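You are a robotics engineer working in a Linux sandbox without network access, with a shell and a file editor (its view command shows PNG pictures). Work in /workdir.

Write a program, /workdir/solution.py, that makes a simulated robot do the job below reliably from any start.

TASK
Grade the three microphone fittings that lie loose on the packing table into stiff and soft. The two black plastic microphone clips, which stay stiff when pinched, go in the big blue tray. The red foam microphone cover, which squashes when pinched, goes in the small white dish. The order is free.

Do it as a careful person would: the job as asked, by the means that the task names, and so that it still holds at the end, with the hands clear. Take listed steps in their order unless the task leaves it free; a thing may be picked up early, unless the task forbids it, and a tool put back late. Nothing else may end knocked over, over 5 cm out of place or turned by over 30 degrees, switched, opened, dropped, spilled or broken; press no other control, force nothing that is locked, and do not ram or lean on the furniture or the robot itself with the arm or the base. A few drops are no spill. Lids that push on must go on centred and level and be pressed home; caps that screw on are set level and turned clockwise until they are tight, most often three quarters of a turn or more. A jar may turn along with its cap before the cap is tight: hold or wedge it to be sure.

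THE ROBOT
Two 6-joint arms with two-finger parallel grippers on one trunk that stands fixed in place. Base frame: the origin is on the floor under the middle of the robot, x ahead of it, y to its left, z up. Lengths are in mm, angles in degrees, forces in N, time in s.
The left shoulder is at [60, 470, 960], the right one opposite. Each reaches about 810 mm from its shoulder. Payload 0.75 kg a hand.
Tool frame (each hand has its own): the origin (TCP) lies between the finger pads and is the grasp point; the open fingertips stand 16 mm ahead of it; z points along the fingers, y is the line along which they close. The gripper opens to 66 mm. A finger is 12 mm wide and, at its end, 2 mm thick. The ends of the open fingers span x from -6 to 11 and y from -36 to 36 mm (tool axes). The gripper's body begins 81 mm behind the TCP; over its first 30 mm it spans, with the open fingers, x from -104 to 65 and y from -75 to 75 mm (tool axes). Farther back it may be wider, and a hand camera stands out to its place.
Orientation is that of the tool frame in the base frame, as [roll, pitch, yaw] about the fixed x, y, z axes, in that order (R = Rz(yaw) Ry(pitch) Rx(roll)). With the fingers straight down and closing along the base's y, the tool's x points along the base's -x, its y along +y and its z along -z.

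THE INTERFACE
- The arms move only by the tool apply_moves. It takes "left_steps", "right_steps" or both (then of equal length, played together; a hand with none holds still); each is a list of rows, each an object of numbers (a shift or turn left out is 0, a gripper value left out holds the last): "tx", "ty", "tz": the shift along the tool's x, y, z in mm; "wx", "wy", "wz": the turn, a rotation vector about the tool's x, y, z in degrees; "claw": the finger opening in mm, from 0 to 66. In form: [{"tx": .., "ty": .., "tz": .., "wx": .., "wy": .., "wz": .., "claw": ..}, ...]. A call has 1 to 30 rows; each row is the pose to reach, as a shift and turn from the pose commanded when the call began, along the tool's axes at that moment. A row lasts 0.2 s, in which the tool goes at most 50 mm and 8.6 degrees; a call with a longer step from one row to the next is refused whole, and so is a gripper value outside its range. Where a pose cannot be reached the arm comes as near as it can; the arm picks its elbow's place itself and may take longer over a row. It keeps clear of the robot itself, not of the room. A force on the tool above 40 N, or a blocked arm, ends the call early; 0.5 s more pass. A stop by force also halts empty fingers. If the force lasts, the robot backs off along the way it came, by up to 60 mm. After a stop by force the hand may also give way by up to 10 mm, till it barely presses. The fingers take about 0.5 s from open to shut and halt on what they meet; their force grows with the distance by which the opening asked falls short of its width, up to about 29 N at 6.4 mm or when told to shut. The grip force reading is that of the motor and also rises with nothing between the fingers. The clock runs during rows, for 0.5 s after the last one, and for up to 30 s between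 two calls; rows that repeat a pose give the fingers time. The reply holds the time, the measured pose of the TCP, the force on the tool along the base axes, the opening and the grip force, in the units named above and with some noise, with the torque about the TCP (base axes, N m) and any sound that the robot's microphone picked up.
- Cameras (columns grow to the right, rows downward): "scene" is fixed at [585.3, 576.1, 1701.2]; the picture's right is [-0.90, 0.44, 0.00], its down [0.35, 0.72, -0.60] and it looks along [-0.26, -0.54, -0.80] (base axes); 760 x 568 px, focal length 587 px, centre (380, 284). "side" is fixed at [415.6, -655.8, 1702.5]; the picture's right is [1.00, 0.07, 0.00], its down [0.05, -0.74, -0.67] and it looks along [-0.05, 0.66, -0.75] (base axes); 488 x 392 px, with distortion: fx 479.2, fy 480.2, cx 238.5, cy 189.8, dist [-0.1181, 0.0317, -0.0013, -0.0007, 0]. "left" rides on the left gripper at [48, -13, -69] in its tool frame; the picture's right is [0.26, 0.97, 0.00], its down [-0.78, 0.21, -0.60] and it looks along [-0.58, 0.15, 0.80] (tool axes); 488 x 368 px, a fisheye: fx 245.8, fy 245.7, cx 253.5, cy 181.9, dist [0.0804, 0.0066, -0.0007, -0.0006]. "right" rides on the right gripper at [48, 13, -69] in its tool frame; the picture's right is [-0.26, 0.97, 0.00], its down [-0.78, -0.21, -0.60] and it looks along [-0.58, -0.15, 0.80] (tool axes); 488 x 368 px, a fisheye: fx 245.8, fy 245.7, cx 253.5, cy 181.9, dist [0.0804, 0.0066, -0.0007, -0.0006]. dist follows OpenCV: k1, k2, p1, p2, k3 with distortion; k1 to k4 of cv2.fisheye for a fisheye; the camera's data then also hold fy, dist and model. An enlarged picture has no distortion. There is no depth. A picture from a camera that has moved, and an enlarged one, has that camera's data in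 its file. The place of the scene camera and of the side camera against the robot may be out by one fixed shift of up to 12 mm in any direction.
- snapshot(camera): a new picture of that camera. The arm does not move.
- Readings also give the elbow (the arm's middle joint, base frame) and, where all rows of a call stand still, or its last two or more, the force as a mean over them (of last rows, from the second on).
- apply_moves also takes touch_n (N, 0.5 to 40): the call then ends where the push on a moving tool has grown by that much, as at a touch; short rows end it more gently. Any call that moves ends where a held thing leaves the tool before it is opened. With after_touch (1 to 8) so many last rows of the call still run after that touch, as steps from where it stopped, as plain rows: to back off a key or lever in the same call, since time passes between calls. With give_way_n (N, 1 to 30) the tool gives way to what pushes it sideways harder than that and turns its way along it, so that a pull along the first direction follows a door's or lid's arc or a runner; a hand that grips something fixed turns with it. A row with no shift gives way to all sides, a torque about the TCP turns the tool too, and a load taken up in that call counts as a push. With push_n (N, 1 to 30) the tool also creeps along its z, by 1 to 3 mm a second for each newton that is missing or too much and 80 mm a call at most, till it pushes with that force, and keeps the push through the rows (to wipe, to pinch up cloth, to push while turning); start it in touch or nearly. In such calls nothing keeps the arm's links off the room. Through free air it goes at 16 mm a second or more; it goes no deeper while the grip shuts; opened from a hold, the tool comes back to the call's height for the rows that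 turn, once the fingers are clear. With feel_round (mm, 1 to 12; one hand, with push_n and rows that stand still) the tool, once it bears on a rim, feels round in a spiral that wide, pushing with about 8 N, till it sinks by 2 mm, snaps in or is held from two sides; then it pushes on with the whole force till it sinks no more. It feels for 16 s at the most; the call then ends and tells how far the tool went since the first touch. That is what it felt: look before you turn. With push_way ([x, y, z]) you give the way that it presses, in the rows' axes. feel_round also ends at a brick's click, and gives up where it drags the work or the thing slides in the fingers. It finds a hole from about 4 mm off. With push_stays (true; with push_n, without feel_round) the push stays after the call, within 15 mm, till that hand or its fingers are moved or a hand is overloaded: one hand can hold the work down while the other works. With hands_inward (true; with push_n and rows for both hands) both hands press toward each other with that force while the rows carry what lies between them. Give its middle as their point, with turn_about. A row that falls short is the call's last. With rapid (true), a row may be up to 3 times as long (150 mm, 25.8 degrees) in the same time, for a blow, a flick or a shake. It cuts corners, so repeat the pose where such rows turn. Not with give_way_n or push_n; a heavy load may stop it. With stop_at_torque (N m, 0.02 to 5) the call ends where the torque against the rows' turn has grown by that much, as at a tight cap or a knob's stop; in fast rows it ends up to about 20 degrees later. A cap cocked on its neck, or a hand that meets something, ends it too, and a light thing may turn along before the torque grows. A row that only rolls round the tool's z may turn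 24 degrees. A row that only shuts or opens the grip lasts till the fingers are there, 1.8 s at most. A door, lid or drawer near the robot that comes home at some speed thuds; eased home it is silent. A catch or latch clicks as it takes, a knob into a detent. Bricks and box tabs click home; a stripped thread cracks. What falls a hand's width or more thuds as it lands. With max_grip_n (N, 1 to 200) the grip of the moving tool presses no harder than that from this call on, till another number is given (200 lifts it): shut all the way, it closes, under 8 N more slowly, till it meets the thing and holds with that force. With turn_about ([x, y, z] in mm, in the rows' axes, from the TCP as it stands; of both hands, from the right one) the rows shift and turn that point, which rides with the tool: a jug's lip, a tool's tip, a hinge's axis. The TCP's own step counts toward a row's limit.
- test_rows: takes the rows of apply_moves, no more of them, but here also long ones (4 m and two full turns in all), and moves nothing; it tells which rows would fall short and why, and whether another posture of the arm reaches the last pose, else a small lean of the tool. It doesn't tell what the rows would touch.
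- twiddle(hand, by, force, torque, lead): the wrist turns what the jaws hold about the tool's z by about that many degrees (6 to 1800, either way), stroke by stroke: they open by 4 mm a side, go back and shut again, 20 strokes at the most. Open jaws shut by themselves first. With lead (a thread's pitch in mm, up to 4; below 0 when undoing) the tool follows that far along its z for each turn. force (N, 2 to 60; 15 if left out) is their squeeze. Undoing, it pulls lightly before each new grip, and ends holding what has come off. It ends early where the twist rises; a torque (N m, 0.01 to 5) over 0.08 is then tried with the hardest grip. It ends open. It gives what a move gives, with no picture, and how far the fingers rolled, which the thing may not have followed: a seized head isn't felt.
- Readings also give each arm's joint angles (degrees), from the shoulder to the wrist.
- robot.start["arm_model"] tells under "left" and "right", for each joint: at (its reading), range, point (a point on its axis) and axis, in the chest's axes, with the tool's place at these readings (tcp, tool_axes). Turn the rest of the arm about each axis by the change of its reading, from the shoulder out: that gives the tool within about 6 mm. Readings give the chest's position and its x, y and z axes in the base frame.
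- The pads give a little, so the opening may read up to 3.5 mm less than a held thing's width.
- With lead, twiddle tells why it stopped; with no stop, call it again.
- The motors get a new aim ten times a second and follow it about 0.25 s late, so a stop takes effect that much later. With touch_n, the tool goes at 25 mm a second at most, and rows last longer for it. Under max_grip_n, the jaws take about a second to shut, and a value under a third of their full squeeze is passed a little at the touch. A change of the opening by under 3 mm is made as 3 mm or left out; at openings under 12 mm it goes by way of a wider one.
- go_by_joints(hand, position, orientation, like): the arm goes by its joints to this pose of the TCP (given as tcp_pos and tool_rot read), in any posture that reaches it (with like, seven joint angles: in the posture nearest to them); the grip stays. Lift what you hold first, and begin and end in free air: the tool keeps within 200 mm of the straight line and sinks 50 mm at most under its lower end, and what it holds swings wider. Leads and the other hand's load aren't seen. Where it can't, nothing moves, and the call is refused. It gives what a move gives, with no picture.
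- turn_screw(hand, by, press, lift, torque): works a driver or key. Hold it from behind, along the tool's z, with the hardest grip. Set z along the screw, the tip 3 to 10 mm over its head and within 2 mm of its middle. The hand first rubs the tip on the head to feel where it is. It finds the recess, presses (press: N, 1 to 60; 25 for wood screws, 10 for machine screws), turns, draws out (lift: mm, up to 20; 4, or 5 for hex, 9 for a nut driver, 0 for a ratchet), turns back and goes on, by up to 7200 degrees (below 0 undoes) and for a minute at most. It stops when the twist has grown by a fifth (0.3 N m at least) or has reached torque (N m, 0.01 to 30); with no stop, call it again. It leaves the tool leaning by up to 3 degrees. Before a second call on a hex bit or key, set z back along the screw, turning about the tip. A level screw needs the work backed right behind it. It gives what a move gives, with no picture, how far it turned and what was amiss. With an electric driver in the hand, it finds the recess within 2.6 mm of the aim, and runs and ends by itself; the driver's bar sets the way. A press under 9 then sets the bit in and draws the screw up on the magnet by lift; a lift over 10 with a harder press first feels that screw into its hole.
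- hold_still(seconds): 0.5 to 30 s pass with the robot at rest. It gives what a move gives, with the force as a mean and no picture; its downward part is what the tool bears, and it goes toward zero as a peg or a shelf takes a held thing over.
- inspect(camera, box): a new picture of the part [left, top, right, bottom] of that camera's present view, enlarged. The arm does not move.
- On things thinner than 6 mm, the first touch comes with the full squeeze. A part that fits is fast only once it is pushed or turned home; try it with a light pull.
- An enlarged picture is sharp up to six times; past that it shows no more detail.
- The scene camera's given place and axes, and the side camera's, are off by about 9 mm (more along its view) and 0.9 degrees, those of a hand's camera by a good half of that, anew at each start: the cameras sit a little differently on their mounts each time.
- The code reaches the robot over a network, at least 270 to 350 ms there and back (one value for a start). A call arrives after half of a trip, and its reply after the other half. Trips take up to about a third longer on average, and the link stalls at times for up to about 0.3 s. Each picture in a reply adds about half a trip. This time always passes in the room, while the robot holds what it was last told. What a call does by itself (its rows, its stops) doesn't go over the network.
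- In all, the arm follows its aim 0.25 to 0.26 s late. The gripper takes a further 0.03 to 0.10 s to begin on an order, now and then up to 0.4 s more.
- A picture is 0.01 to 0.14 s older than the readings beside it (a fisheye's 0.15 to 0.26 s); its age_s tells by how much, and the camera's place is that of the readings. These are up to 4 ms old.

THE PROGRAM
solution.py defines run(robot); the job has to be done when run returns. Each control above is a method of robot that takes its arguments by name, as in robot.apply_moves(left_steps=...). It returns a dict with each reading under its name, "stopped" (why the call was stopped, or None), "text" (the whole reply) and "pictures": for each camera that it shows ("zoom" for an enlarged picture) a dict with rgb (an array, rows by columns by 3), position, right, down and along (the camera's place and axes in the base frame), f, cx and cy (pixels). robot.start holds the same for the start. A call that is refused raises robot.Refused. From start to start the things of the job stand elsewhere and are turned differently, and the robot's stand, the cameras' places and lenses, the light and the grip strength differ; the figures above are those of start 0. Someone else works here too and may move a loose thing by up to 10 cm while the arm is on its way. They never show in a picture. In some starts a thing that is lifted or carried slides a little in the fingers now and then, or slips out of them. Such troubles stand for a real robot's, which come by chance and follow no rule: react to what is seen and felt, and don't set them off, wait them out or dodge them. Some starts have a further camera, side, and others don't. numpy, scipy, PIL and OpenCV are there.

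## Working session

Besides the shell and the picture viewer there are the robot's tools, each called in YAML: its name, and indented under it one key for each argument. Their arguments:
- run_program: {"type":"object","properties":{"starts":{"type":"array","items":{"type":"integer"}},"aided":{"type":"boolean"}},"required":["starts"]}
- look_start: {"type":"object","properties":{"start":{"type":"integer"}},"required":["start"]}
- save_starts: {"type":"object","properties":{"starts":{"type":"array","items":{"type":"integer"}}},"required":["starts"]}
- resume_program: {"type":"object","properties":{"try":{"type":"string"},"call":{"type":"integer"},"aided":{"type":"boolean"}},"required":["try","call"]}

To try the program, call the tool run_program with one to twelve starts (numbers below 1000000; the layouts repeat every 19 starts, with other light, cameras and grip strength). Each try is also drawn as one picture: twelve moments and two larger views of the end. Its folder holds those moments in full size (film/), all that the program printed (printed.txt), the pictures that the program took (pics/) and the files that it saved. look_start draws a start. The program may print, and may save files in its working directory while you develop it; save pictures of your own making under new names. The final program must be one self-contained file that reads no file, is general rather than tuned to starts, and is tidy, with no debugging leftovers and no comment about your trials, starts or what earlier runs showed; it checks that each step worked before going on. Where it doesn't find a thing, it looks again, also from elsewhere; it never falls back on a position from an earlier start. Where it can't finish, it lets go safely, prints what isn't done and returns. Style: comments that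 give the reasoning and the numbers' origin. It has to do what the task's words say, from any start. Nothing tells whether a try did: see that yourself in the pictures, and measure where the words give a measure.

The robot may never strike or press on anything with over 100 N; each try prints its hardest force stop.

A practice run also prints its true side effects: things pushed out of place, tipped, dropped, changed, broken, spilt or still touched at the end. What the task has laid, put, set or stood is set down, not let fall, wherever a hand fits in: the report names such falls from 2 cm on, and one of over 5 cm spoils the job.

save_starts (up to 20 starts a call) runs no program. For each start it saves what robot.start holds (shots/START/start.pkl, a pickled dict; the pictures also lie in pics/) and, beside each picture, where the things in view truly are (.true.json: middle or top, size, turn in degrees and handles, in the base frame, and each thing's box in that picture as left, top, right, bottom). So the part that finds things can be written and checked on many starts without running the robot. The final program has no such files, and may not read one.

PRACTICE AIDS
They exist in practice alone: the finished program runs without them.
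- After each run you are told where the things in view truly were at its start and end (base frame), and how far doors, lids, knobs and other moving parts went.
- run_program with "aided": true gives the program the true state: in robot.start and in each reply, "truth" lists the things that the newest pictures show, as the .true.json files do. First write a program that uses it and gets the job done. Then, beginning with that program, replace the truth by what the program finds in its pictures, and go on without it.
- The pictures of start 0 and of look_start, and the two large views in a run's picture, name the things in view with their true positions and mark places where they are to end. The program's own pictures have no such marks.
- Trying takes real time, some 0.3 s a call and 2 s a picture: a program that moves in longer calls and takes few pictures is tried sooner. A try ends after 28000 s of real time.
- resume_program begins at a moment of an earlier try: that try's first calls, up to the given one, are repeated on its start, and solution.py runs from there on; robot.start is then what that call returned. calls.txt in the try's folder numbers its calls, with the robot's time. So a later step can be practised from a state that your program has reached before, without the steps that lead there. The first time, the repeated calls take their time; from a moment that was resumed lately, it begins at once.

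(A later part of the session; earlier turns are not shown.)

```bash
cd /workdir/dev; cat p5_job.py; cat wrap.py inject.py brief.py
```

```text
# ---------------------------------------------------------------- the job

WANTED = ((FOAM, 1), (CLIP, 2))     # the tall cover goes first, which clears the way for the clips
PARKED = Pose(np.array([280.0, -430.0, 1130.0]), DOWNWARD)      # right hand, in front of its shoulder
ASIDE = Pose(np.array([300.0, 520.0, 1130.0]), DOWNWARD)        # left hand, out of the fixed cameras' way
TRAVEL_HEIGHT = TABLE + 130         # 70 for the cover, 17 for the fingertips, and 30 that the arm may sag
OVERVIEW, CLOSE_VIEW = 300.0, 200.0     # from the camera; the whole tray or the whole dish just fits the picture
FAR_LOOK, NEAR_LOOK = 90.0, 40.0    # back from a grasp; at the nearer the fingertips are just over the thing
FARTHEST = 740.0                    # from the shoulder, with the tool leaning by 45 degrees
MOVED_BY = 130.0                    # someone may move a thing by 10 cm
FOAM_GRIP = 8.0                     # flattens the cover to 6..12 mm, which the gap still tells from nothing
LOOSE_GRIP = 3.0                    # bears a fitting's weight, but lets it turn between the pads
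EMPTY = 2.5                         # shut on nothing, the gap reads under 1 mm
ROUNDS, SEARCHES = 24, 4            # without mishaps the job takes 5 rounds, one of them a search


class Job:
    def __init__(self, robot):
        self.robot, self.arm = robot, Arm(robot, "left")
        self.mount, self.open_hand_pictures = None, [robot.start["pictures"]["left"]]
        self.tray = self.dish = None
        self.fittings = []          # those on the table or in their homes, as last seen by the hand
        self.grasp = None           # while something is held

    # ---- what is known

    def known(self, kind):
        return [thing for thing in self.fittings if thing.kind is kind]

    def home_of(self, kind):
        return self.tray if kind is CLIP else self.dish

    def is_home(self, thing):
        """Its middle is so far inside the walls that it cannot be lying on one: by about its smallest half width."""
        home = self.home_of(thing.kind)
        return home is not None and home.inside_by(thing.middle) > (10 if thing.kind is CLIP else 22)

    def count_home(self, kind):
        return sum(map(self.is_home, self.known(kind)))

    def loose(self):
        """The fittings that can be taken in hand now."""
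        return [thing for kind, _ in WANTED if self.home_of(kind)
                for thing in self.known(kind) if not self.is_home(thing)]

    def all_found(self):
        return all(self.home_of(kind) and len(self.known(kind)) == count for kind, count in WANTED)

    def others(self, *but):
        return [thing for thing in (self.tray, self.dish, *self.fittings) if thing and thing not in but]

    # ---- looking

    def picture(self, camera):
        return self.robot.snapshot(camera=camera)["pictures"][camera]

    def hand_view(self):
        picture = self.picture("left")
        if self.mount is None:
            self.open_hand_pictures.append(picture)
            self.mount = calibrate_mount(self.open_hand_pictures)
            if self.mount is None:
                raise Mishap("the fingers were not made out in the hand's picture")
        view = HandView(picture, self.mount)
        view.hide(finger_parts(self.arm.gap()), 3)
        if self.grasp:
            view.hide([self.grasp.load], 15)            # with room for it to have slid
        view.in_base_frame(self.arm.error)
        return view

    def look(self, expected=()):
        """Update all that the hand's camera shows well from here, and return the fittings among it.

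        Things that are expected here are looked for where they were, and forgotten unless they are seen again.
        """
        view = self.hand_view()
        self.fittings = [thing for thing in self.fittings if thing not in expected]
        self.update_tray(view, self.tray in expected)
        self.update_dish(view, self.dish in expected)
        return [thing for kind, count in WANTED
                for thing in self.update_fittings(view, kind, count, [old for old in expected if old.kind is kind])]

    def update_tray(self, view, expected):
        """The hand's error changes with the arm's posture, so the tray is measured anew only from close by."""
        old = self.tray
        if old and not expected and (view.shows(old) < 0.15 or old.inside_by(view.reading.tcp) < -130):
            return
        for guess in filter(None, (old, find_tray(view, old))):
            tray, error = measure(view, guess, self.arm.error, DOUBT_BY_TRAY)
            if tray.score > 0.75 and view.shows(tray) > (0.15 if old else 0.5):     # good fits score 0.83 and more
                if old:             # what lies in it goes with it
                    shift = (tray.middle - old.middle)[:2]
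                    self.fittings = [thing.moved(*shift) if old.inside_by(thing.middle) > 0 else thing
                                     for thing in self.fittings]
                self.tray, self.arm.error = tray, error
                view.in_base_frame(error)
                return
        view.in_base_frame(self.arm.error)
        if expected:
            self.tray = None

    def update_dish(self, view, expected):
        """From the side the foot of the wall passes for the rim, up to 2 cm off; such a view only tells of a move."""
        old = self.dish
        if old and not expected and view.shows(old) < 0.4:
            return
        dish = find_dish(view, old)
        news = old is None or dish and dish.apart(old) > 35
        if dish and view.shows(dish) > 0.5 and (view.slant(dish) < 45 and dish.score > 0.35 if news or expected
                                                else view.slant(dish) < 15):
            self.dish = dish
        elif expected:
            self.dish = None

    def update_fittings(self, view, kind, count, expected):
        def credible(thing):        # in plain view a fitting scores over 0.62; less will do where one is expected
            return (thing.score > 0.62 and view.shows(thing) > 0.7 and view.slant(thing) < 55
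                    and (within_reach(thing.middle) or self.is_home(thing))
                    or any(old.apart(thing) < 25 for old in expected))

        before = self.known(kind)
        seen = list(filter(credible, find_fittings(view, kind, self.arm.error, expected + before)))[:count]
        for thing in seen:
            old = min(before, key=thing.apart, default=None)
            if old and (thing.apart(old) < 35 or len(self.known(kind)) == count):
                before.remove(old)
                if thing.apart(old) < 35 and norm(thing.middle - view.eye) > 1.2 * OVERVIEW:
                    continue        # from so far off it is placed no better than before
                self.fittings.remove(old)
            self.fittings.append(thing)
        nearest = min(seen, key=lambda thing: norm(thing.middle - view.eye), default=None)
        if nearest and norm(nearest.middle - view.eye) < 1.1 * CLOSE_VIEW:      # its size then tells the height
            self.arm.error = measure(view, nearest, self.arm.error, DOUBT_BY_FITTING)[1]
            view.in_base_frame(self.arm.error)
        return seen

    def look_over(self, point, expected=(), distance=OVERVIEW):
        self.travel(vantage(self.arm, point, distance), distance / 12)
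        self.look(expected)

    def search(self, thorough):
        """Get hints from the fixed cameras and follow them up with the hand; if thorough, go over the whole table."""
        self.travel(ASIDE, 20)
        views = [View(self.picture(name)) for name in ("scene", "side") if name in self.robot.start["pictures"]]
        self.fittings = []
        for self.tray in filter(None, [self.tray, *best_first(find_tray(view) for view in views)]):
            self.look_over(near_part(self.tray), [self.tray])
            if self.tray:
                break
        for self.dish in filter(None, [self.dish, *best_first(find_dish(view) for view in views)]):
            self.look_over(self.dish.middle, [self.dish])
            if self.dish:
                break
        hints = distinct([thing for view in views for kind, _ in WANTED for thing in find_fittings(view, kind)],
                         lambda a, b: a.apart(b) < 50)
        spots = [hint.middle for hint in hints if all(hint.apart(thing) > 50 for thing in self.fittings)]
        if thorough:                # each look covers about 20 cm of the table
            spots += list(box((370, 540), (420, 240, 60, -100), [TABLE]))
        for spot in spots:
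            if not self.all_found() and within_reach(spot):
                self.look_over(spot)

    def check_home(self, kind):
        """Look into the tray or dish, and forget what was thought to be in it but is not seen there."""
        home = self.home_of(kind)
        expected = [thing for thing in self.fittings if home.inside_by(thing.middle) > 0]
        self.look_over(np.mean([thing.middle for thing in expected] or [near_part(home)], axis=0), expected)

    # ---- moving

    def travel(self, goal, within):
        """Go to a pose; unless it is close by, over everything on the table."""
        here = self.arm.pose()
        if norm(goal.tcp - here.tcp) > 75 or angle_between(goal.axes, here.axes) > 20:
            self.arm.rise(TRAVEL_HEIGHT, BRISK, 15)
            if goal.tcp[2] < TRAVEL_HEIGHT - 15:
                self.arm.go(self.arm.in_reach(raised(goal, TRAVEL_HEIGHT)), BRISK, 15)
        self.arm.go(self.arm.in_reach(goal), BRISK, within)

    def approach(self, thing):
        """Close in on a thing, looking on the way, until it lies still right ahead of the fingers."""
        standoff = FAR_LOOK
        grasp = self.choose_grasp(thing)
        for _ in range(7):
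            self.travel(backed(grasp.pose, standoff), 10)
            if standoff == NEAR_LOOK and abs(self.arm.gap() - grasp.gap) > 3:
                self.arm.open(grasp.gap)
            seen = [new for new in self.look([thing]) if new.kind is thing.kind and new in self.loose()]
            new = min(seen, key=thing.apart, default=None)
            if new is None or new.apart(thing) > MOVED_BY:
                raise Mishap(f"the {thing.kind.name} is no longer where it was")
            thing, planned, grasp = new, grasp.pose, self.choose_grasp(new)
            change = difference(grasp.pose, planned)
            if change < 8 and standoff == NEAR_LOOK:
                return grasp
            standoff = NEAR_LOOK if change < 20 else FAR_LOOK
        raise Mishap(f"the {thing.kind.name} does not lie still")

    def choose_grasp(self, thing):
        spot = near_part(self.home_of(thing.kind))
        grasp = plan_grasp(self.arm, thing, self.others(thing), self.arm.lean_needed(Pose(spot, upright(spot))))
        if grasp is None:
            raise Mishap(f"the fingers cannot get at the {thing.kind.name}")
        return grasp

    def pick(self, thing):
        grasp = self.approach(thing)
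        self.arm.go(grasp.pose, SLOW, 5, tries=4)       # the joints stick and slip by about 5 mm
        miss = self.arm.pose().tcp - grasp.pose.tcp
        if miss[2] > 7 or norm(miss[:2]) > 7:
            raise Mishap(f"the fingers did not get round the {thing.kind.name}")
        try:
            self.pinch(grasp)
        except Mishap:
            self.arm.open(grasp.gap)
            raise
        self.fittings.remove(grasp.thing)
        self.grasp = grasp

    def pinch(self, grasp):
        """Shut the fingers, which also grades the thing: a clip keeps its width, the cover loses over a third."""
        kind, width = grasp.thing.kind, grasp.thing.rest.width
        self.arm.shut(grip_for(kind))
        gap = self.arm.gap()
        if not (abs(gap - width) < 8 if kind is CLIP else EMPTY < gap < width * 2 / 3):
            raise Mishap(f"the pinch on the {kind.name} ended at {gap:.0f} mm")
        print(f"The {kind.name}, {width} mm wide, pinches to {gap:.0f} mm: {'stiff' if kind is CLIP else 'soft'}.")

    def check_hold(self):
        if self.arm.gap() < EMPTY:
            name, self.grasp = self.grasp.thing.kind.name, None
            raise Mishap(f"the {name} is not in the fingers")

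    def choose_release(self):
        kind = self.grasp.thing.kind
        home = self.home_of(kind)
        release = plan_release(self.arm, self.grasp, home, self.others(home))
        if release and kind is CLIP and not self.count_home(CLIP):
            # The easiest place is left for the second clip, so that the gripper need not reach over the first.
            release = plan_release(self.arm, self.grasp, home, self.others(home) + [release.thing]) or release
        if release is None:
            self.put_back()
            raise Mishap(f"the hand cannot reach into the {home.kind.name}")
        return release

    def carry(self, goal):
        """Bring the load over a pose, just high enough to clear all near its way even if it swivels in the pads."""
        way = np.linspace(self.arm.pose().tcp, goal.tcp, 30) * [1, 1, 0]
        top = max([thing.points()[:, 2].max() for thing in self.others()
                   if thing.distance(way + thing.middle * UP).min() < 70], default=TABLE)
        height = top + 10 + PAD[2] + norm((self.grasp.load - PAD)[:, ::2]).max()
        self.arm.rise(height, CARRYING, 8)
        self.check_hold()
        self.arm.go(self.arm.in_reach(raised(goal, height)), CARRYING, 12)
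        self.check_hold()

    def place(self):
        """Carry the load to its home, look whether that is still where it was, set the load down and look again."""
        release = self.choose_release()
        for _ in range(3):
            self.carry(release.pose)
            self.look()
            planned, release = release, self.choose_release()
            if difference(release.pose, planned.pose) < 20:
                break
        if difference(release.pose, planned.pose) > 5:
            self.carry(release.pose)
        self.set_down(release)
        self.check_home(release.thing.kind)

    def put_back(self):
        self.carry(self.grasp.pose)
        self.set_down(Release(self.grasp.pose, self.grasp.thing))

    def set_down(self, release):
        """Lower the load until it rests, let go and lift the fingers off it.

        The force reading is too rough to tell the touch, but the arm is soft (0.35 N a mm): the load is sent
        4 mm into the floor, which presses it on gently.
        """
        tcp, axes = release.pose
        pressed = Pose(tcp - 4 * UP, axes)
        self.arm.go(self.arm.in_reach(Pose(tcp + 30 * UP, axes)), CARRYING, 8, tries=3)
        if not self.arm.go(pressed, SLOW, 8, tries=1):
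            # It may have slid or swivelled and touch early. In a loose grip the floor rights it.
            self.arm.shut(LOOSE_GRIP)
            self.arm.go(pressed, SLOW, 8, tries=2)
        self.check_hold()
        if self.arm.pose().tcp[2] > tcp[2] + 15:
            raise Mishap(f"something is in the way of the {release.thing.kind.name}")
        self.let_go()
        self.fittings.append(release.thing)
        self.lift_off()

    def let_go(self):
        self.arm.open(self.grasp.release_gap)
        if self.arm.gap() < self.grasp.release_gap - LET_GO:
            raise Mishap("the fingers did not open")
        self.grasp = None

    def lift_off(self):
        self.arm.rise(min(self.arm.pose().tcp[2] + 60, TRAVEL_HEIGHT), CARRYING, 12)
        self.arm.open(FULL_GAP)

    # ---- the whole

    def recover(self):
        """After a mishap: feel whether the load is still there; if not, free the hand and look at the place."""
        if self.grasp:
            self.arm.shut(grip_for(self.grasp.thing.kind))
            if self.arm.gap() > EMPTY:
                return
            self.grasp = None
        spot = np.r_[self.arm.pose().tcp[:2], TABLE]
        self.lift_off()
        self.look_over(spot)

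    def work(self):
        searches = mishaps = 0
        troubled = False
        for _ in range(ROUNDS):
            try:
                if troubled:
                    self.recover()
                    troubled = False
                if self.grasp:
                    self.place()
                elif self.loose():
                    self.take_next(mishaps)
                    self.place()
                elif self.all_found():
                    self.check_home(FOAM)
                    if self.all_found() and not self.loose():
                        return
                elif searches < SEARCHES:
                    searches += 1
                    self.search(thorough=searches > 1)
                else:
                    return
            except Mishap as mishap:
                print(f"Trying again, as {mishap}.")
                mishaps, troubled = mishaps + 1, True

    def take_next(self, mishaps):
        """Pick up the next loose fitting. Every third mishap shifts the order, so that one cannot block the rest."""
        if self.loose()[0].kind is FOAM:
            # The cover will hide the small dish, so that is measured first, from nearly where the hand will be.
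            self.look_over(self.dish.middle, distance=CLOSE_VIEW)
        loose = self.loose()
        if not loose:
            raise Mishap("no loose fitting is in sight")
        self.pick(loose[mishaps // 3 % len(loose)])

    def finish(self):
        """Leave nothing in the hand, take it out of the way and tell how things stand."""
        if self.grasp:
            with suppress(Mishap):
                self.put_back()
        try:
            if self.grasp:          # not even that worked: down to the table's height or to what is under it
                here = self.arm.pose()
                self.arm.go(Pose(np.r_[here.tcp[:2], self.grasp.pose.tcp[2]], here.axes), SLOW, 8, tries=2)
                self.let_go()
            self.travel(ASIDE, 30)
        except Mishap as mishap:
            print(f"The hand is not drawn back, as {mishap}.")
        for (kind, count), home in zip(WANTED, (DISH, TRAY)):
            there = self.count_home(kind)
            print(f"{'Done' if there == count else 'Not done'}: {there} of {count} {kind.name}(s) in the {home.name}.")


def within_reach(point):
    return norm((point - SHOULDER)[:2]) < FARTHEST


def grip_for(kind):
    return FULL_SQUEEZE if kind is CLIP else FOAM_GRIP


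def best_first(things):
    return sorted(filter(None, things), key=lambda thing: -thing.score)


def run(robot):
    try:
        Arm(robot, "right").go(PARKED, BRISK, 30)
    except Mishap as mishap:
        print(f"The right hand is not parked, as {mishap}.")
    job = Job(robot)
    job.work()
    job.finish()


# ======== development logging (not part of the final program)
import pickle as _pk, time as _tm, traceback as _tb
_OUT = open("out.txt", "w"); _LOG = []
def _P(*a): print(*a, file=_OUT, flush=True)
def _d(t): return None if t is None else (t.kind.name, [r is t.rest for r in t.kind.rests].index(True), round(float(t.middle[0]), 1), round(float(t.middle[1]), 1), round(float(wrap(t.yaw))), round(float(t.score), 2))
_S = dict(call=0, truth=None, pic=None, view=None, n=0)
def _hook(cls, name, after=None, before=None):
    f = getattr(cls, name)
    def g(self, *a, **k):
        if before: before(self, *a, **k)
        r = f(self, *a, **k)
        if after: after(self, r, *a, **k)
        return r
    setattr(cls, name, g)
def _play(self, rows, **o):
    _S['call'] += 1
    self.reply = r = self.robot.apply_moves(**{self.side + "_steps": rows}, **o)
    if r["stopped"] or 'claw' in rows[0] or 'sound' in r['text'].lower():
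        _P('   call', _S['call'], r['text'][-300:] if r['stopped'] and 'force' not in r['stopped'] else '', (rows[-1], o) if 'claw' in rows[0] else '', 'gap', self.gap(), 'F', r[self.side + '_gripper_force'], 'STOP ' + r['stopped'] if r['stopped'] else '', {k: v for k, v in r.items() if 'sound' in k})
    self.check_reply()
Arm.play = _play
_hook(Arm, 'glide', lambda s, r, goal, step: _P('   glide', _S['call'], np.round(to_numbers(goal)).astype(int), 'D %.0f' % s.stretch(goal), 'miss', np.round(s.pose().tcp - goal.tcp, 1), '%.1fdeg' % norm(turn_vector(s.pose().axes @ goal.axes.T)), 'F %.0f' % norm(np.array(s.reply[s.side + '_wrist_force'])), 'gap', s.gap(), 'q6 %.0f' % s.reply[s.side + '_joint angles'][6], 't', s.reply['time_s']))
def _picture(self, camera):
    _S['call'] += 1
    r = self.robot.snapshot(camera=camera); _S['truth'] = r.get('truth'); _S['pic'] = r["pictures"][camera]
    return _S['pic']
Job.picture = _picture
def _hv(s, v):
    _S['view'] = v
    _LOG.append(dict(pic=_S['pic'], mount=s.mount, error=s.arm.error, gap=s.arm.gap(), load=s.grasp and s.grasp.load, known=[_d(t) for t in (s.tray, s.dish, *s.fittings)], truth=_S['truth']))
_hook(Job, 'hand_view', _hv)
_ff = find_fittings
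def find_fittings(view, kind, error=None, expected=()):
    r = _ff(view, kind, error, expected)
    if r: _P('     found', [_d(t)[1:] + (round(view.shows(t), 2), round(view.slant(t))) for t in r], kind.name)
    return r
def _look(s, seen, *a):
    v = _S['view']; im = (255 * (v.rgb / 255) ** .75).astype(np.uint8)
    im[(v.clear < .5)] += np.uint8([25, 0, 0]) * (im[(v.clear < .5)][:, :1] < 220)
    for t in filter(None, (s.tray, s.dish, *s.fittings)):
        for q in v.project(outline(t.parts(), v.eye, 3)[0]): cv2.circle(im, tuple(np.round(q).astype(int)), 0, (0, 255, 0) if t in seen else (255, 0, 255), -1)
    cv2.putText(im, str(_S['n']), (4, 360), 0, .7, (255, 255, 0), 2); cv2.imwrite('look%02d.png' % _S['n'], im[:, :, ::-1])
    _P('LOOK', _S['n'], 'call', _S['call'], 'err', np.round(s.arm.error, 1), _d(s.tray) and _d(s.tray)[2:] + (round(v.shows(s.tray), 2),), _d(s.dish) and _d(s.dish)[2:], [_d(t) for t in s.fittings]); _S['n'] += 1
    if _S['truth']: _P('     truth', [(t['name'][:4], t['centre'], t.get('yaw'), t.get('tilt')) for t in _S['truth'] if 'centre' in t and any(w in t['name'] for w in ('clip', 'foam', 'tray', 'dish'))])
_hook(Job, 'look', _look)
_hook(Job, 'choose_grasp', lambda s, g, t: _P('  grasp', np.round(to_numbers(g.pose)).astype(int), 'roll %.0f' % turn_vector(g.square.T @ g.pose.axes)[0], 'twist %.0f' % (to_numbers(g.pose)[5] - azimuth(g.pose.tcp)), 'room %.0f' % room_left(g.pose.tcp + gripper_points(g.gap) @ g.pose.axes.T, s.others(t))))
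_hook(Job, 'choose_release', lambda s, r: _P('  release', np.round(to_numbers(r.pose)).astype(int), _d(r.thing), 'tilt %.0f' % np.degrees(np.arccos(min(1, (r.pose.axes @ s.grasp.square.T)[2, 2]))), 'room %.0f' % room_left(r.pose.tcp + gripper_points(s.grasp.release_gap) @ r.pose.axes.T, s.others())))
for _n in ('search', 'pick', 'place', 'set_down', 'recover', 'check_home', 'put_back', 'finish'):
    _hook(Job, _n, None, lambda s, *a, _n=_n, **k: _P('==', _n, 'call', _S['call']))
_print = print
def print(*a, **k):
    _print(*a, **k)
    if 'file' not in k: _print('PRINT', *a, file=_OUT, flush=True)
_run = run
def run(robot):
    t0 = _tm.process_time()
    try: _run(robot)
    except Exception: _P(_tb.format_exc()); raise
    finally:
        _P('cpu', round(_tm.process_time() - t0)); _pk.dump(_LOG, open('looks.pkl', 'wb'))


# ======== fault injection for testing the recovery (not part of the final program)
_I = dict(rng=None, todo=None)
_init = Job.__init__
def _i(self, robot):
    _init(self, robot)
    _I['rng'] = np.random.default_rng(int(abs(robot.start['pictures']['scene']['position'][0]) * 10))
    _I['todo'] = list(SCEN)
Job.__init__ = _i
def _take(name):
    if name in _I['todo']:
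        _I['todo'].remove(name); print('INJECT', name); return True
def _off(lo=50, hi=100):
    a = _I['rng'].uniform(0, 6.28); return _I['rng'].uniform(lo, hi) * np.array([np.cos(a), np.sin(a)])
_carry = Job.carry
def _c(self, goal):
    if _take('drop ' + self.grasp.thing.kind.name[:4]):
        a, b = to_numbers(self.arm.pose()), to_numbers(goal)
        _carry(self, from_numbers(a + (b - a) * _I['rng'].uniform(0.0, 0.7)))
        self.arm.open(66); self.arm.shut(grip_for(self.grasp.thing.kind)); _P('   empty gap', self.arm.gap())
        raise Mishap('it fell')
    _carry(self, goal)
Job.carry = _c
_approach = Job.approach
def _a(self, thing):
    if _take('move ' + thing.kind.name[:4]):
        self.fittings.remove(thing); thing = thing.moved(*_off(), 40); self.fittings.append(thing)
    g = _approach(self, thing)
    if _take('late ' + thing.kind.name[:4]):
        self.fittings.remove(g.thing); t = g.thing.moved(*_off(70, 100)); self.fittings.append(t)
        g = self.choose_grasp(t); self.travel(backed(g.pose, 40), 10)
    return g
Job.approach = _a
_place = Job.place
def _pl(self):
    if self.grasp.thing.kind is FOAM and _take('move dish'): self.dish = self.dish.moved(*_off(30, 100))
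    if self.grasp.thing.kind is CLIP and _take('move tray'): self.tray = self.tray.moved(*_off(30, 100))
    _place(self)
Job.place = _pl
import sys,re,ast
for line in open(f'/workdir/runs/{sys.argv[1]}/out.txt'):
    line=line.rstrip()
    if line.strip().startswith('truth'):
        t=ast.literal_eval(line.strip()[6:]); line='     T '+' '.join('%s(%d,%d,%d|%s,%s)'%(n[:2],*c,y if y is None else int(y),ti) for n,c,y,ti in sorted(t))
    elif line.strip().startswith('found'):
        if len(sys.argv)<3: continue
    else:
        line=re.sub(r'\s+',' ',line).replace('foam cover','foam').replace("'",'').replace(', ',',').replace('[ ','[')
        line=re.sub(r' q6.*','',line)
    print(line[:230])
```

```bash
cd /workdir/dev; sed -n '/^class HandView/,/^class Sheet/p' p2_vision.py p1_shapes.py; ls ../runs; python3 brief.py 011_start47 | head -150
```

```text
class HandView(View):
    """A picture of the left hand's camera, placed by the tool's reading, the mount and the hand's error."""

    # Where the camera is said to sit in the tool frame; the given camera data are the tool's reading times this.
    SAID_EYE = np.array([47.5, -12.7, -68.4])
    SAID_AXES = Rotation.from_matrix([[0.2559, -0.7757, -0.5769], [0.9667, 0.2053, 0.1528],
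                                      [0.0, -0.5968, 0.8024]]).as_matrix()
    LENS_CIRCLE = 285               # px; the picture's corners beyond it are black

    def __init__(self, picture, mount):
        """mount: the camera's true shift and turn from where it is said to sit. It starts in the tool frame."""
        super().__init__(picture)
        axes = self.axes @ self.SAID_AXES.T
        self.reading = Pose(self.eye - axes @ self.SAID_EYE, axes)
        rows, columns = np.indices(self.clear.shape)
        self.clear[np.hypot(columns - self.centre[0], rows - self.centre[1]) > self.LENS_CIRCLE] = 0
        self.mount = mount
        self.in_tool_frame()

    def place(self, tcp, axes):
        self.eye = tcp + axes @ (self.SAID_EYE + self.mount[:3])
        self.axes = axes @ turn(self.mount[3:]) @ self.SAID_AXES

    def in_tool_frame(self):
        self.place(np.zeros(3), np.eye(3))

    def in_base_frame(self, error):
        self.place(*corrected(self.reading, error))


def disc(radius):
    return cv2.getStructuringElement(cv2.MORPH_ELLIPSE, (2 * int(radius) + 1,) * 2)


def sample(image, pixels, outside=0.0):
    return map_coordinates(image, [pixels[..., 1], pixels[..., 0]], order=1, cval=outside)


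def ramp(value, low, high):
    return np.clip((value - low) / (high - low), 0, 1)


# ---------------------------------------------------------------- finding things

class Sheet:
002_start0
003_start0
005_start11
005_start2
005_start5
006_start7
007_start0
007_start7
008_start0
008_start1
008_start11
008_start16
008_start4
008_start9
009_start11
009_start16
009_start22
009_start24
009_start29
009_start34
010_start102
010_start121
010_start144
010_start167
010_start180
010_start203
010_start215
010_start239
011_start40
011_start43
011_start47
011_start52
 glide 1 [280 -430 1130 0 0 0] D 998 miss [2.1 1. -1.8] 0.7deg F 15 gap 66.0
== search call 1
 glide 2 [300 520 1130 0 0 0] D 444 miss [2.5 -0.8 -3.8] 0.8deg F 8 gap 66.0
 glide 5 [378 8 1085 -18 -12 -57] D 577 miss [-2. 5.6 -0.5] 1.0deg F 26 gap 66.0
LOOK 0 call 6 err [5.9 2.7 -2.9] (485.5,-153.8,92,0.86,0.85) None [(clip,0,573.4,109.3,-43,0.78)]
     T fo(420,170,895|None,None) mi(315,-12,878|-34,15) mi(567,96,878|-44,15) ou(470,-160,885|90,0) pi(420,310,867|90,0)
 glide 7 [427 333 1092 2 6 -22] D 529 miss [4.9 -8.9 -8.3] 1.0deg F 3 gap 66.0
LOOK 1 call 8 err [5.9 2.7 -2.9] (485.5,-153.8,92,0.86,0.08) (427.8,313.8,90,0.49) [(clip,0,573.4,109.3,-43,0.78)]
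     T fo(420,170,895|None,None) mi(315,-12,878|-34,15) mi(567,96,878|-44,15) ou(470,-160,885|90,0) pi(420,310,867|90,0)
 glide 9 [418 198 1119 1 2 -39] D 579 miss [-1.8 4.4 8.3] 0.9deg F 26 gap 66.0
LOOK 2 call 10 err [5.9 2.7 -2.9] (485.5,-153.8,92,0.86,0.38) (427.8,313.8,90,0.49) [(clip,0,573.4,109.3,-43,0.78),(foam,0,425.6,176.4,3,0.97),(clip,0,326.3,-11.5,-32,0.9)]
     T fo(420,170,895|None,None) mi(315,-12,878|-34,15) mi(567,96,878|-44,15) ou(470,-160,885|90,0) pi(420,310,867|90,0)
 glide 11 [447 319 993 2 6 -23] D 496 miss [0.3 0. -0.9] 0.8deg F 14 gap 66.0
LOOK 3 call 12 err [5.9 2.7 -2.9] (485.5,-153.8,92,0.86,0.0) (422.3,310.5,95,0.42) [(clip,0,573.4,109.3,-43,0.78),(foam,0,425.6,176.4,3,0.97),(clip,0,326.3,-11.5,-32,0.9)]
     T fo(420,170,895|None,None) mi(315,-12,878|-34,15) mi(567,96,878|-44,15) pi(420,310,867|90,0)
== pick call 12
 grasp [428 175 926 0 0 -24] roll 0 twist 15 room 12
 glide 13 [428 175 1016 0 0 -24] D 535 miss [-1.2 3.2 1.8] 0.8deg F 20 gap 66.0
LOOK 4 call 14 err [-0.4 2.7 -2.9] (485.5,-153.8,92,0.86,0.19) (422.3,310.5,95,0.42) [(clip,0,326.3,-11.5,-32,0.9),(foam,0,421.8,171.9,1,0.97),(clip,0,576.8,102.9,-43,0.97)]
     T fo(420,170,895|None,None) mi(315,-12,878|-34,15) mi(567,96,878|-44,15) ou(470,-160,885|90,0) pi(420,310,867|90,0)
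 grasp [424 171 926 0 0 -24] roll 0 twist 15 room 12
 glide 15 [424 171 966 0 0 -24] D 516 miss [2.6 -2.5 4.9] 0.7deg F 7 gap 66.0
LOOK 5 call 16 err [-1.1 2.7 -2.8] (485.5,-153.8,92,0.86,0.17) (422.3,310.5,95,0.42) [(clip,0,326.3,-11.5,-32,0.9),(foam,0,420.2,171.4,-2,0.97),(clip,0,575.7,103.0,-43,1.0)]
     T fo(420,170,895|None,None) mi(315,-12,878|-34,15) mi(567,96,878|-44,15) ou(470,-160,885|90,0) pi(420,310,867|90,0)
 grasp [423 170 926 0 0 -25] roll 0 twist 15 room 12
 glide 17 [423 170 926 0 0 -25] D 501 miss [0.1 -1.1 -0.5] 0.5deg F 7 gap 66.0
 call 18 ({claw: 0.0},{max_grip_n: 8.0}) gap 5.7 F 10.2 {}
PRINT The foam,60 mm wide,pinches to 6 mm: soft.
== place call 18
 release [425 309 929 0 0 -24] (foam,0,422.3,310.5,-1,0.0) tilt 0 room 12
PRINT INJECT drop foam
 glide 19 [422 170 953 0 0 -25] D 512 miss [-1.7 2. -16.6] 1.7deg F 8 gap 5.5
 glide 20 [422 170 953 0 0 -25] D 512 miss [0.2 1. -3.5] 0.8deg F 8 gap 5.5
 glide 21 [423 219 953 0 0 -25] D 486 miss [0.8 -3.4 7.7] 0.7deg F 19 gap 5.5
 call 22 ({claw: 66.0},{max_grip_n: 200}) gap 66.0 F 0.1 {}
 call 23 ({claw: 0.0},{max_grip_n: 8.0}) gap 0.1 F 0.1 {}
 empty gap 0.1
PRINT Trying again,as it fell.
== recover call 23
 call 24 ({claw: 0.0},{max_grip_n: 8.0}) gap 0.1 F 0.0 {}
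 glide 25 [424 217 990 -1 0 -24] D 500 miss [-0.4 0. -6.5] 0.7deg F 8 gap 0.1
 call 26 ({claw: 66.0},{max_grip_n: 200}) gap 66.0 F 0.1 {}
 glide 27 [434 226 1085 3 5 -35] D 571 miss [-3.9 5. 11.7] 2.1deg F 24 gap 66.0
LOOK 6 call 28 err [-1.1 2.7 -2.8] (485.5,-153.8,92,0.86,0.26) (422.3,316.7,92,0.73) [(clip,0,326.3,-11.5,-32,0.9),(clip,0,575.7,103.0,-43,1.0),(foam,0,427.1,221.1,0,0.96)]
     T fo(422,216,895|None,None) mi(315,-12,878|-34,15) mi(567,96,878|-44,15) ou(470,-160,885|90,0) pi(420,310,867|90,0)
 glide 29 [442 322 993 2 6 -23] D 494 miss [2.9 -7. -11. ] 1.5deg F 19 gap 66.0
LOOK 7 call 30 err [-1.1 2.7 -2.8] (485.5,-153.8,92,0.86,0.0) (422.8,311.0,92,0.65) [(clip,0,326.3,-11.5,-32,0.9),(clip,0,575.7,103.0,-43,1.0),(foam,0,427.1,221.1,0,0.96)]
     T fo(422,216,895|None,None) mi(315,-12,878|-34,15) mi(567,96,878|-44,15) pi(420,310,867|90,0)
== pick call 30
 grasp [429 220 926 0 0 -34] roll 0 twist 0 room 12
 glide 31 [429 220 1016 0 0 -34] D 517 miss [-2.5 9.5 0.7] 0.7deg F 8 gap 66.0
LOOK 8 call 32 err [-0.9 2.7 -2.8] (485.5,-153.8,92,0.86,0.17) (422.8,311.0,92,0.65) [(clip,0,326.3,-11.5,-32,0.9),(foam,0,424.4,218.4,1,0.96),(clip,0,578.2,102.7,-43,1.01)]
     T fo(422,216,895|None,None) mi(315,-12,878|-34,15) mi(567,96,878|-44,15) ou(470,-160,885|90,0) pi(420,310,867|90,0)
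 grasp [426 217 926 0 0 -35] roll 0 twist 0 room 12
 glide 33 [426 217 966 0 0 -35] D 494 miss [3.4 -2.4 16.9] 2.1deg F 6 gap 66.0
 glide 34 [426 217 966 0 0 -35] D 494 miss [-1.4 -2.1 1.7] 0.5deg F 6 gap 66.0
LOOK 9 call 35 err [-0.7 2.6 -2.8] (485.5,-153.8,92,0.86,0.14) (422.8,311.0,92,0.65) [(clip,0,326.3,-11.5,-32,0.9),(clip,0,578.2,102.7,-43,1.01),(foam,0,422.1,217.1,5,0.96)]
     T fo(422,216,895|None,None) mi(315,-12,878|-34,15) mi(567,96,878|-44,15) ou(470,-160,885|90,0) pi(420,310,867|90,0)
 grasp [424 216 926 0 0 -35] roll 0 twist 0 room 12
 glide 36 [424 216 926 0 0 -35] D 477 miss [0.6 -1.8 -0.2] 0.2deg F 7 gap 66.0
 call 37 ({claw: 0.0},{max_grip_n: 8.0}) gap 6.1 F 8.9 {}
PRINT The foam,60 mm wide,pinches to 6 mm: soft.
== place call 37
 release [425 310 929 0 0 -24] (foam,0,422.8,311.0,17,0.0) tilt 0 room 12
 glide 38 [424 214 953 0 0 -35] D 489 miss [-3.3 2. -18.5] 2.1deg F 8 gap 6.0
 glide 39 [424 214 953 0 0 -35] D 489 miss [0. -0.4 -0.9] 0.1deg F 8 gap 6.0
 glide 40 [425 310 953 0 0 -24] D 448 miss [2.3 -2.3 7. ] 0.8deg F 17 gap 6.0
LOOK 10 call 41 err [-0.7 2.6 -2.8] (485.5,-153.8,92,0.86,0.04) (422.8,311.0,92,0.65) [(clip,0,326.3,-11.5,-32,0.9),(clip,0,578.2,102.7,-43,1.01)]
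     T fo(424,308,932|None,None) mi(315,-12,878|-34,15) mi(567,96,878|-44,15) pi(420,310,867|90,0)
 release [425 310 929 0 0 -24] (foam,0,422.8,311.0,17,0.0) tilt 0 room 12
== set_down call 41
 glide 42 [425 310 959 0 0 -24] D 451 miss [1.1 0.5 -0.6] 0.4deg F 17 gap 6.0
 glide 43 [425 310 925 0 0 -24] D 437 miss [0.9 1. 12.8] 2.0deg F 7 gap 6.0
 call 44 ({claw: 0.0},{max_grip_n: 3.0}) gap 6.3 F 7.0 {}
 glide 45 [425 310 925 0 0 -24] D 437 miss [-1.9 0.8 -1.4] 0.3deg F 12 gap 7.6
 call 46 ({claw: 66.0},{max_grip_n: 200}) gap 66.0 F 0.1 {}
 glide 47 [423 311 984 0 0 -24] D 461 miss [0.9 -1. -14.3] 2.0deg F 8 gap 66.0
 glide 48 [423 311 984 0 0 -24] D 461 miss [0. 0.3 1.9] 0.3deg F 9 gap 66.0
 call 49 ({claw: 66.0},{max_grip_n: 200}) gap 66.0 F 0.0 {}
== check_home call 49
 glide 50 [431 321 1120 2 5 -24] D 557 miss [-6. 2.5 11.3] 1.8deg F 20 gap 66.0
LOOK 11 call 51 err [-0.7 2.6 -2.8] (485.5,-153.8,92,0.86,0.15) (427.3,315.9,92,0.53) [(clip,0,326.3,-11.5,-32,0.9),(clip,0,578.2,102.7,-43,1.01),(foam,0,427.2,317.5,1,0.97)]
     T fo(420,313,898|None,None) mi(315,-12,878|-34,15) mi(567,96,878|-44,15) ou(470,-160,885|90,0) pi(420,310,867|90,0)
== pick call 51
 grasp [319 -23 900 10 -6 58] roll 0 twist 120 room 12
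 glide 52 [309 -38 988 0 -11 59] D 592 miss [-0.5 -0.4 -2.3] 0.7deg F 29 gap 66.0
LOOK 12 call 53 err [1.6 1.9 -1.9] (473.4,-150.8,92,1.0,0.21) (427.3,315.9,92,0.53) [(clip,0,578.2,102.7,-43,1.01),(foam,0,427.2,317.5,1,0.97),(clip,0,313.4,-6.3,-32,0.86)]
     T fo(420,313,898|None,None) mi(315,-12,878|-34,15) mi(567,96,878|-44,15) ou(470,-160,885|90,0) pi(420,310,867|90,0)
 grasp [306 -18 900 14 -8 58] roll 0 twist 122 room 12
 glide 54 [300 -28 938 9 -11 59] D 589 miss [3.9 -4.6 3.9] 1.2deg F 5 gap 66.0
 call 55 ({claw: 50.0},{max_grip_n: 200}) gap 49.9 F 0.1 {}
LOOK 13 call 56 err [1.3 1.9 -1.9] (473.4,-150.8,92,1.0,0.09) (427.3,315.9,92,0.53) [(clip,0,578.2,102.7,-43,1.01),(foam,0,427.2,317.5,1,0.97),(clip,0,313.8,-6.7,-32,0.82)]
     T fo(420,313,898|None,None) mi(315,-12,878|-34,15) mi(567,96,878|-44,15) ou(470,-160,885|90,0) pi(420,310,867|90,0)
 grasp [306 -19 900 14 -8 58] roll 0 twist 121 room 12
 glide 57 [306 -19 900 14 -8 58] D 589 miss [-1.6 -0. 2.7] 0.4deg F 5 gap 49.9
 call 58 ({claw: 0.0},{max_grip_n: 200}) gap 32.9 F 32.2 {}
PRINT The clip,34 mm wide,pinches to 33 mm: stiff.
== place call 58
 release [489 -62 901 -29 -14 -72] (clip,0,496.6,-80.0,-161,0.0) tilt 16 room 12
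PRINT INJECT drop clip
 glide 59 [305 -18 979 8 -12 59] D 590 miss [0.5 2.4 -30.2] 3.4deg F 7 gap 32.9
 glide 60 [305 -18 979 8 -12 59] D 590 miss [1. 2.3 1.6] 0.3deg F 8 gap 32.9
 glide 61 [431 -48 979 -18 -15 -30] D 592 miss [-2.2 0.8 26.1] 2.0deg F 19 gap 32.9
 glide 62 [431 -48 979 -18 -15 -30] D 592 miss [1.2 -1.6 1.6] 0.7deg F 22 gap 32.9
 call 63 ({claw: 66.0},{max_grip_n: 200}) gap 65.8 F 0.0 {}
 call 64 ({claw: 0.0},{max_grip_n: 200}) gap 0.0 F 24.9 {}
 empty gap 0.0
PRINT Trying again,as it fell.
== recover call 64
 call 65 ({claw: 0.0},{max_grip_n: 200}) gap 0.0 F 24.7 {}
 call 66 ({claw: 66.0},{max_grip_n: 200}) gap 65.8 F 0.0 {}
 glide 67 [391 29 1067 -15 -10 -54] D 571 miss [3.4 -6.5 -17.2] 1.2deg F 27 gap 65.8
LOOK 14 call 68 err [0.6 1.7 -2.3] (477.7,-156.4,92,0.98,0.73) (427.3,315.9,92,0.53) [(foam,0,427.2,317.5,1,0.97),(clip,0,569.2,105.1,-43,0.84),(clip,1,470.6,-164.9,21,0.71)]
     T fo(420,313,898|None,None) mi(462,-162,879|110,90) mi(567,96,878|-44,15) ou(470,-160,885|90,0) pi(420,310,867|90,0)
== pick call 68
 grasp [557 95 899 12 -28 44] roll 12 twist 82 room 12
 glide 69 [515 77 977 11 -29 45] D 591 miss [-4. 3.7 19.7] 1.3deg F 26 gap 65.8
 glide 70 [515 77 977 11 -29 45] D 591 miss [1.5 0.4 0.4] 0.3deg F 30 gap 65.8
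LOOK 15 call 71 err [7. 1.7 -2.3] (477.7,-156.4,92,0.98,0.0) (427.3,315.9,92,0.53) [(foam,0,427.2,317.5,1,0.97),(clip,1,470.6,-164.9,21,0.71),(clip,0,571.7,102.7,-42,0.71)]
     T fo(420,313,898|None,None) mi(462,-162,879|110,90) mi(567,96,878|-44,15) ou(470,-160,885|90,0) pi(420,310,867|90,0)
 grasp [560 93 899 7 -27 45] roll 15 twist 82 room 12
 glide 72 [541 88 934 7 -27 45] D 583 miss [0.5 -0.1 5.3] 0.7deg F 9 gap 65.8
 call 73 ({claw: 50.0},{max_grip_n: 200}) gap 49.9 F 0.0 {}
LOOK 16 call 74 err [4. 1.7 -2.3] (477.7,-156.4,92,0.98,0.0) (427.3,315.9,92,0.53) [(foam,0,427.2,317.5,1,0.97),(clip,1,470.6,-164.9,21,0.71),(clip,0,568.5,101.8,-41,0.71)]
     T fo(420,313,898|None,None) mi(462,-162,879|110,90) mi(567,96,878|-44,15) ou(470,-160,885|90,0) pi(420,310,867|90,0)
 grasp [557 92 899 8 -27 46] roll 15 twist 83 room 12
 glide 75 [557 92 899 8 -27 46] D 585 miss [-0.9 -0.1 -3. ] 0.3deg F 29 gap 49.9
 call 76 ({claw: 0.0},{max_grip_n: 200}) gap 33.0 F 32.4 {}
PRINT The clip,34 mm wide,pinches to 33 mm: stiff.
== place call 76
 release [427 -75 902 -20 -13 -56] (clip,0,435.2,-87.7,-146,0.0) tilt 0 room 12
PRINT INJECT drop clip
 glide 77 [557 91 979 5 -31 47] D 590 miss [-2.4 2.9 -24.3] 2.3deg F 8 gap 33.0
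 glide 78 [557 91 979 5 -31 47] D 590 miss [0.8 0.4 -0.3] 0.2deg F 19 gap 33.0
 glide 79 [489 5 979 -10 -23 -7] D 591 miss [1.2 1.6 0.3] 0.4deg F 8 gap 33.0
 call 80 ({claw: 66.0},{max_grip_n: 200}) gap 66.0 F 0.0 {}
 call 81 ({claw: 0.0},{max_grip_n: 200}) gap 0.0 F 25.1 {}
 empty gap 0.0
PRINT Trying again,as it fell.
== recover call 81
 call 82 ({claw: 0.0},{max_grip_n: 200}) gap 0.0 F 25.1 {}
 call 83 ({claw: 66.0},{max_grip_n: 200}) gap 66.0 F 0.1 {}
 glide 84 [444 72 1070 -12 -11 -47] D 581 miss [-1.2 -0.8 4.4] 1.0deg F 30 gap 66.0
LOOK 17 call 85 err [2.8 1.3 -1.4] (473.5,-160.4,92,1.0,0.8) (427.3,315.9,92,0.53) [(foam,0,427.2,317.5,1,0.97),(clip,1,466.4,-169.0,21,0.0),(clip,1,503.6,49.5,-115,0.87)]
     T fo(420,313,898|None,None) mi(462,-162,879|109,90) mi(505,47,876|-27,90) ou(470,-161,885|90,0) pi(420,310,867|90,0)
== pick call 85
 grasp [516 43 883 -10 -22 -25] roll 0 twist 18 room 12
 glide 86 [483 59 990 -10 -22 -25] D 555 miss [-0.1 4.8 22.2] 1.8deg F 7 gap 66.0
 glide 87 [483 59 990 -10 -22 -25] D 555 miss [-1.2 0.3 -0.5] 0.4deg F 7 gap 66.0
 glide 88 [483 59 965 -10 -22 -25] D 546 miss [-0.6 -1.9 0.4] 0.2deg F 7 gap 66.0
```

```bash
cd /workdir/dev; python3 brief.py 011_start47 | sed -n '150,230p'; ls ../runs/011_start47
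```

```text
 glide 88 [483 59 965 -10 -22 -25] D 546 miss [-0.6 -1.9 0.4] 0.2deg F 7 gap 66.0
LOOK 18 call 89 err [1. 1.9 -1.1] (477.4,-160.6,93,1.0,0.23) (427.3,315.9,92,0.53) [(foam,0,427.2,317.5,1,0.97),(clip,1,470.3,-169.2,21,0.0),(clip,1,504.8,49.6,-115,0.81)]
     T fo(420,313,898|None,None) mi(462,-162,879|109,90) mi(505,47,876|-27,90) ou(470,-161,885|90,0) pi(420,310,867|90,0)
 grasp [517 44 883 -10 -22 -25] roll 0 twist 18 room 12
 glide 90 [503 51 920 -10 -22 -25] D 550 miss [-2.4 1.5 -6.1] 0.6deg F 12 gap 66.0
 call 91 ({claw: 38.0},{max_grip_n: 200}) gap 39.4 F 5.3 {}
LOOK 19 call 92 err [0. 1.9 -1.1] (477.4,-160.6,93,1.0,0.15) (427.3,315.9,92,0.53) [(foam,0,427.2,317.5,1,0.97),(clip,1,470.3,-169.2,21,0.0),(clip,1,505.9,49.7,-116,0.61)]
     T fo(420,313,898|None,None) mi(462,-162,879|109,90) mi(506,47,876|-29,90) ou(470,-161,885|90,0) pi(420,310,867|90,0)
 grasp [519 44 883 -10 -22 -26] roll 0 twist 17 room 12
 glide 93 [519 44 883 -10 -22 -26] D 557 miss [1.1 -4.9 23.2] 2.1deg F 20 gap 39.8
 glide 94 [519 44 883 -10 -22 -26] D 557 miss [1.8 -4.5 4.1] 1.0deg F 18 gap 40.0
 glide 95 [519 44 883 -10 -22 -26] D 557 miss [0.8 -2.4 -0.4] 0.4deg F 13 gap 39.4
 call 96 ({claw: 0.0},{max_grip_n: 200}) gap 38.9 F 31.3 {}
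 call 97 ({claw: 38.0},{max_grip_n: 200}) gap 39.6 F 8.8 {}
PRINT Trying again,as the pinch on the clip ended at 39 mm.
== recover call 97
 glide 98 [519 43 941 -10 -21 -26] D 573 miss [-1.1 7.4 -30.3] 3.6deg F 21 gap 39.6
 glide 99 [519 43 941 -10 -21 -26] D 573 miss [0.4 2.9 -21.9] 2.2deg F 10 gap 39.6
 glide 100 [519 43 941 -10 -21 -26] D 573 miss [1.2 0.1 5.7] 0.9deg F 32 gap 39.6
 call 101 ({claw: 66.0},{max_grip_n: 200}) gap 65.5 F 0.1 {}
 glide 102 [519 44 990 -11 -22 -26] D 586 miss [0.2 0. 6.7] 0.7deg F 15 gap 65.5
 glide 103 [468 107 1070 -11 -12 -43] D 575 miss [1.5 -3.9 -3.5] 0.6deg F 28 gap 65.5
LOOK 20 call 104 err [2.3 1.8 -1.7] (477.8,-161.6,92,0.92,0.68) (427.3,315.9,92,0.53) [(foam,0,427.2,317.5,1,0.97),(clip,1,470.7,-170.1,21,0.0),(clip,1,587.6,-8.0,91,0.86)]
     T fo(420,313,898|None,None) mi(462,-162,879|109,90) mi(581,-10,876|-2,90) ou(470,-161,885|90,0) pi(420,310,867|90,0)
== pick call 104
 grasp [567 -7 883 -6 -44 -1] roll 6 twist 42 room 1
 glide 105 [504 1 990 -6 -44 -1] D 571 miss [-5.3 6.1 19.2] 0.6deg F 21 gap 65.5
 glide 106 [504 1 990 -6 -44 -1] D 571 miss [-0.4 -1.2 -1.3] 0.2deg F 26 gap 65.5
 glide 107 [504 1 947 -6 -44 -1] D 559 miss [1.1 -5.1 5.2] 1.0deg F 7 gap 65.5
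LOOK 21 call 108 err [3.7 2.4 -1.7] (479.3,-168.9,92,0.88,0.31) (427.3,315.9,92,0.53) [(foam,0,427.2,317.5,1,0.97),(clip,1,472.2,-177.5,21,0.0),(clip,1,584.6,-2.3,91,0.58)]
     T fo(420,313,898|None,None) mi(462,-162,879|109,90) mi(581,-10,876|-2,90) ou(470,-161,885|90,0) pi(420,310,867|90,0)
 grasp [567 1 888 -25 -27 -5] roll 24 twist 38 room 1
 glide 109 [505 -4 990 -6 -44 -1] D 572 miss [0.7 1.6 -14.6] 1.3deg F 16 gap 65.5
 glide 110 [527 37 990 -25 -27 -5] D 550 miss [0.5 0.2 -13. ] 1.4deg F 27 gap 65.5
 glide 111 [527 37 961 -25 -27 -5] D 541 miss [0.4 0.4 1. ] 0.6deg F 26 gap 65.5
LOOK 22 call 112 err [1.9 2.9 -2.3] (481.9,-160.0,91,0.94,0.41) (427.3,315.9,92,0.53) [(foam,0,427.2,317.5,1,0.97),(clip,1,474.8,-168.6,21,0.0),(clip,1,586.1,-4.2,91,0.75)]
     T fo(420,313,898|None,None) mi(462,-162,879|109,90) mi(581,-10,876|-2,90) ou(470,-161,885|90,0) pi(420,310,867|90,0)
PRINT Trying again,as the fingers cannot get at the clip.
== recover call 112
 glide 113 [528 38 990 -24 -27 -5] D 552 miss [-0.8 1.5 -3.6] 0.3deg F 9 gap 65.5
 call 114 ({claw: 66.0},{max_grip_n: 200}) gap 65.5 F 0.0 {}
 glide 115 [472 107 1067 -12 -13 -43] D 569 miss [-0.9 0.2 0.1] 0.3deg F 10 gap 65.5
LOOK 23 call 116 err [1.9 2.9 -2.3] (481.9,-160.0,91,0.94,0.67) (427.3,315.9,92,0.53) [(foam,0,427.2,317.5,1,0.97),(clip,1,474.8,-168.6,21,0.0),(clip,1,590.1,-4.7,90,0.91)]
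     T fo(420,313,898|None,None) mi(462,-162,879|109,90) mi(581,-10,876|-2,90) ou(470,-161,885|90,0) pi(420,310,867|90,0)
== pick call 116
PRINT Trying again,as the fingers cannot get at the clip.
== recover call 116
 call 117 ({claw: 66.0},{max_grip_n: 200}) gap 65.5 F 0.1 {}
 glide 118 [447 145 1081 -4 -4 -41] D 578 miss [-2.9 0.5 7.5] 1.3deg F 14 gap 65.5
LOOK 24 call 119 err [1.9 2.9 -2.3] (481.9,-160.0,91,0.94,0.58) (427.3,315.9,92,0.53) [(foam,0,427.2,317.5,1,0.97),(clip,1,474.8,-168.6,21,0.0),(clip,1,590.1,-4.7,90,0.91)]
     T fo(420,313,898|None,None) mi(462,-162,879|109,90) mi(581,-10,876|-2,90) ou(470,-161,885|90,0) pi(420,310,867|90,0)
== pick call 119
PRINT Trying again,as the fingers cannot get at the clip.
== recover call 119
 call 120 ({claw: 66.0},{max_grip_n: 200}) gap 65.5 F 0.0 {}
 glide 121 [437 169 1084 0 0 -40] D 580 miss [-1.6 0.3 9.6] 1.2deg F 28 gap 65.5
LOOK 25 call 122 err [1.9 2.9 -2.3] (481.9,-160.0,91,0.94,0.45) (427.3,315.9,92,0.53) [(foam,0,427.2,317.5,1,0.97),(clip,1,474.8,-168.6,21,0.0),(clip,1,590.1,-4.7,90,0.91)]
     T fo(420,313,898|None,None) mi(462,-162,879|109,90) mi(581,-10,876|-2,90) ou(470,-161,885|90,0) pi(420,310,867|90,0)
== pick call 122
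PRINT Trying again,as the fingers cannot get at the clip.
== recover call 122
 call 123 ({claw: 66.0},{max_grip_n: 200}) gap 65.5 F 0.0 {}
 glide 124 [434 186 1084 1 2 -39] D 575 miss [3. -1.9 -3.4] 0.4deg F 15 gap 65.5
LOOK 26 call 125 err [1.9 2.9 -2.3] (481.9,-160.0,91,0.94,0.35) (427.3,315.9,92,0.53) [(foam,0,427.2,317.5,1,0.97),(clip,1,474.8,-168.6,21,0.0),(clip,1,590.1,-4.7,90,0.91)]
     T fo(420,313,898|None,None) mi(462,-162,879|109,90) mi(581,-10,876|-2,90) ou(470,-161,885|90,0) pi(420,310,867|90,0)
== pick call 125
PRINT Trying again,as the fingers cannot get at the clip.
== recover call 125
 call 126 ({claw: 66.0},{max_grip_n: 200}) gap 65.5 F 0.0 {}
 glide 127 [441 197 1085 2 3 -37] D 581 miss [-1.6 0.5 4.5] 0.8deg F 27 gap 65.5
LOOK 27 call 128 err [1.9 2.9 -2.3] (481.9,-160.0,91,0.94,0.33) (427.3,315.9,92,0.53) [(foam,0,427.2,317.5,1,0.97),(clip,1,474.8,-168.6,21,0.0),(clip,1,590.1,-4.7,90,0.91)]
     T fo(420,313,898|None,None) mi(462,-162,879|109,90) mi(581,-10,876|-2,90) ou(470,-161,885|90,0) pi(420,310,867|90,0)
== pick call 128
PRINT Trying again,as the fingers cannot get at the clip.
== recover call 128
 call 129 ({claw: 66.0},{max_grip_n: 200}) gap 65.5 F 0.2 {}
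 glide 130 [443 211 1085 2 3 -36] D 576 miss [2.1 -1.1 -1.9] 0.3deg F 13 gap 65.5
LOOK 28 call 131 err [1.9 2.9 -2.3] (481.9,-160.0,91,0.94,0.28) (427.3,315.9,92,0.53) [(clip,1,474.8,-168.6,21,0.0),(clip,1,590.1,-4.7,90,0.91),(foam,0,418.9,318.5,0,0.88)]
     T fo(420,313,898|None,None) mi(462,-162,879|109,90) mi(581,-10,876|-2,90) ou(470,-161,885|90,0) pi(420,310,867|90,0)
== pick call 131
PRINT Trying again,as the fingers cannot get at the clip.
calls.txt
film
film.png
look00.png
look01.png
look02.png
look03.png
look04.png
look05.png
look06.png
look07.png
look08.png
look09.png
look10.png
look11.png
look12.png
look13.png
look14.png
look15.png
look16.png
look17.png
look18.png
look19.png
look20.png
look21.png
look22.png
look23.png
look24.png
look25.png
look26.png
look27.png
look28.png
look29.png
look30.png
look31.png
look32.png
look33.png
look34.png
look35.png
look36.png
look37.png
look38.png
look39.png
looks.pkl
out.txt
pics
printed.txt
solution.py
```

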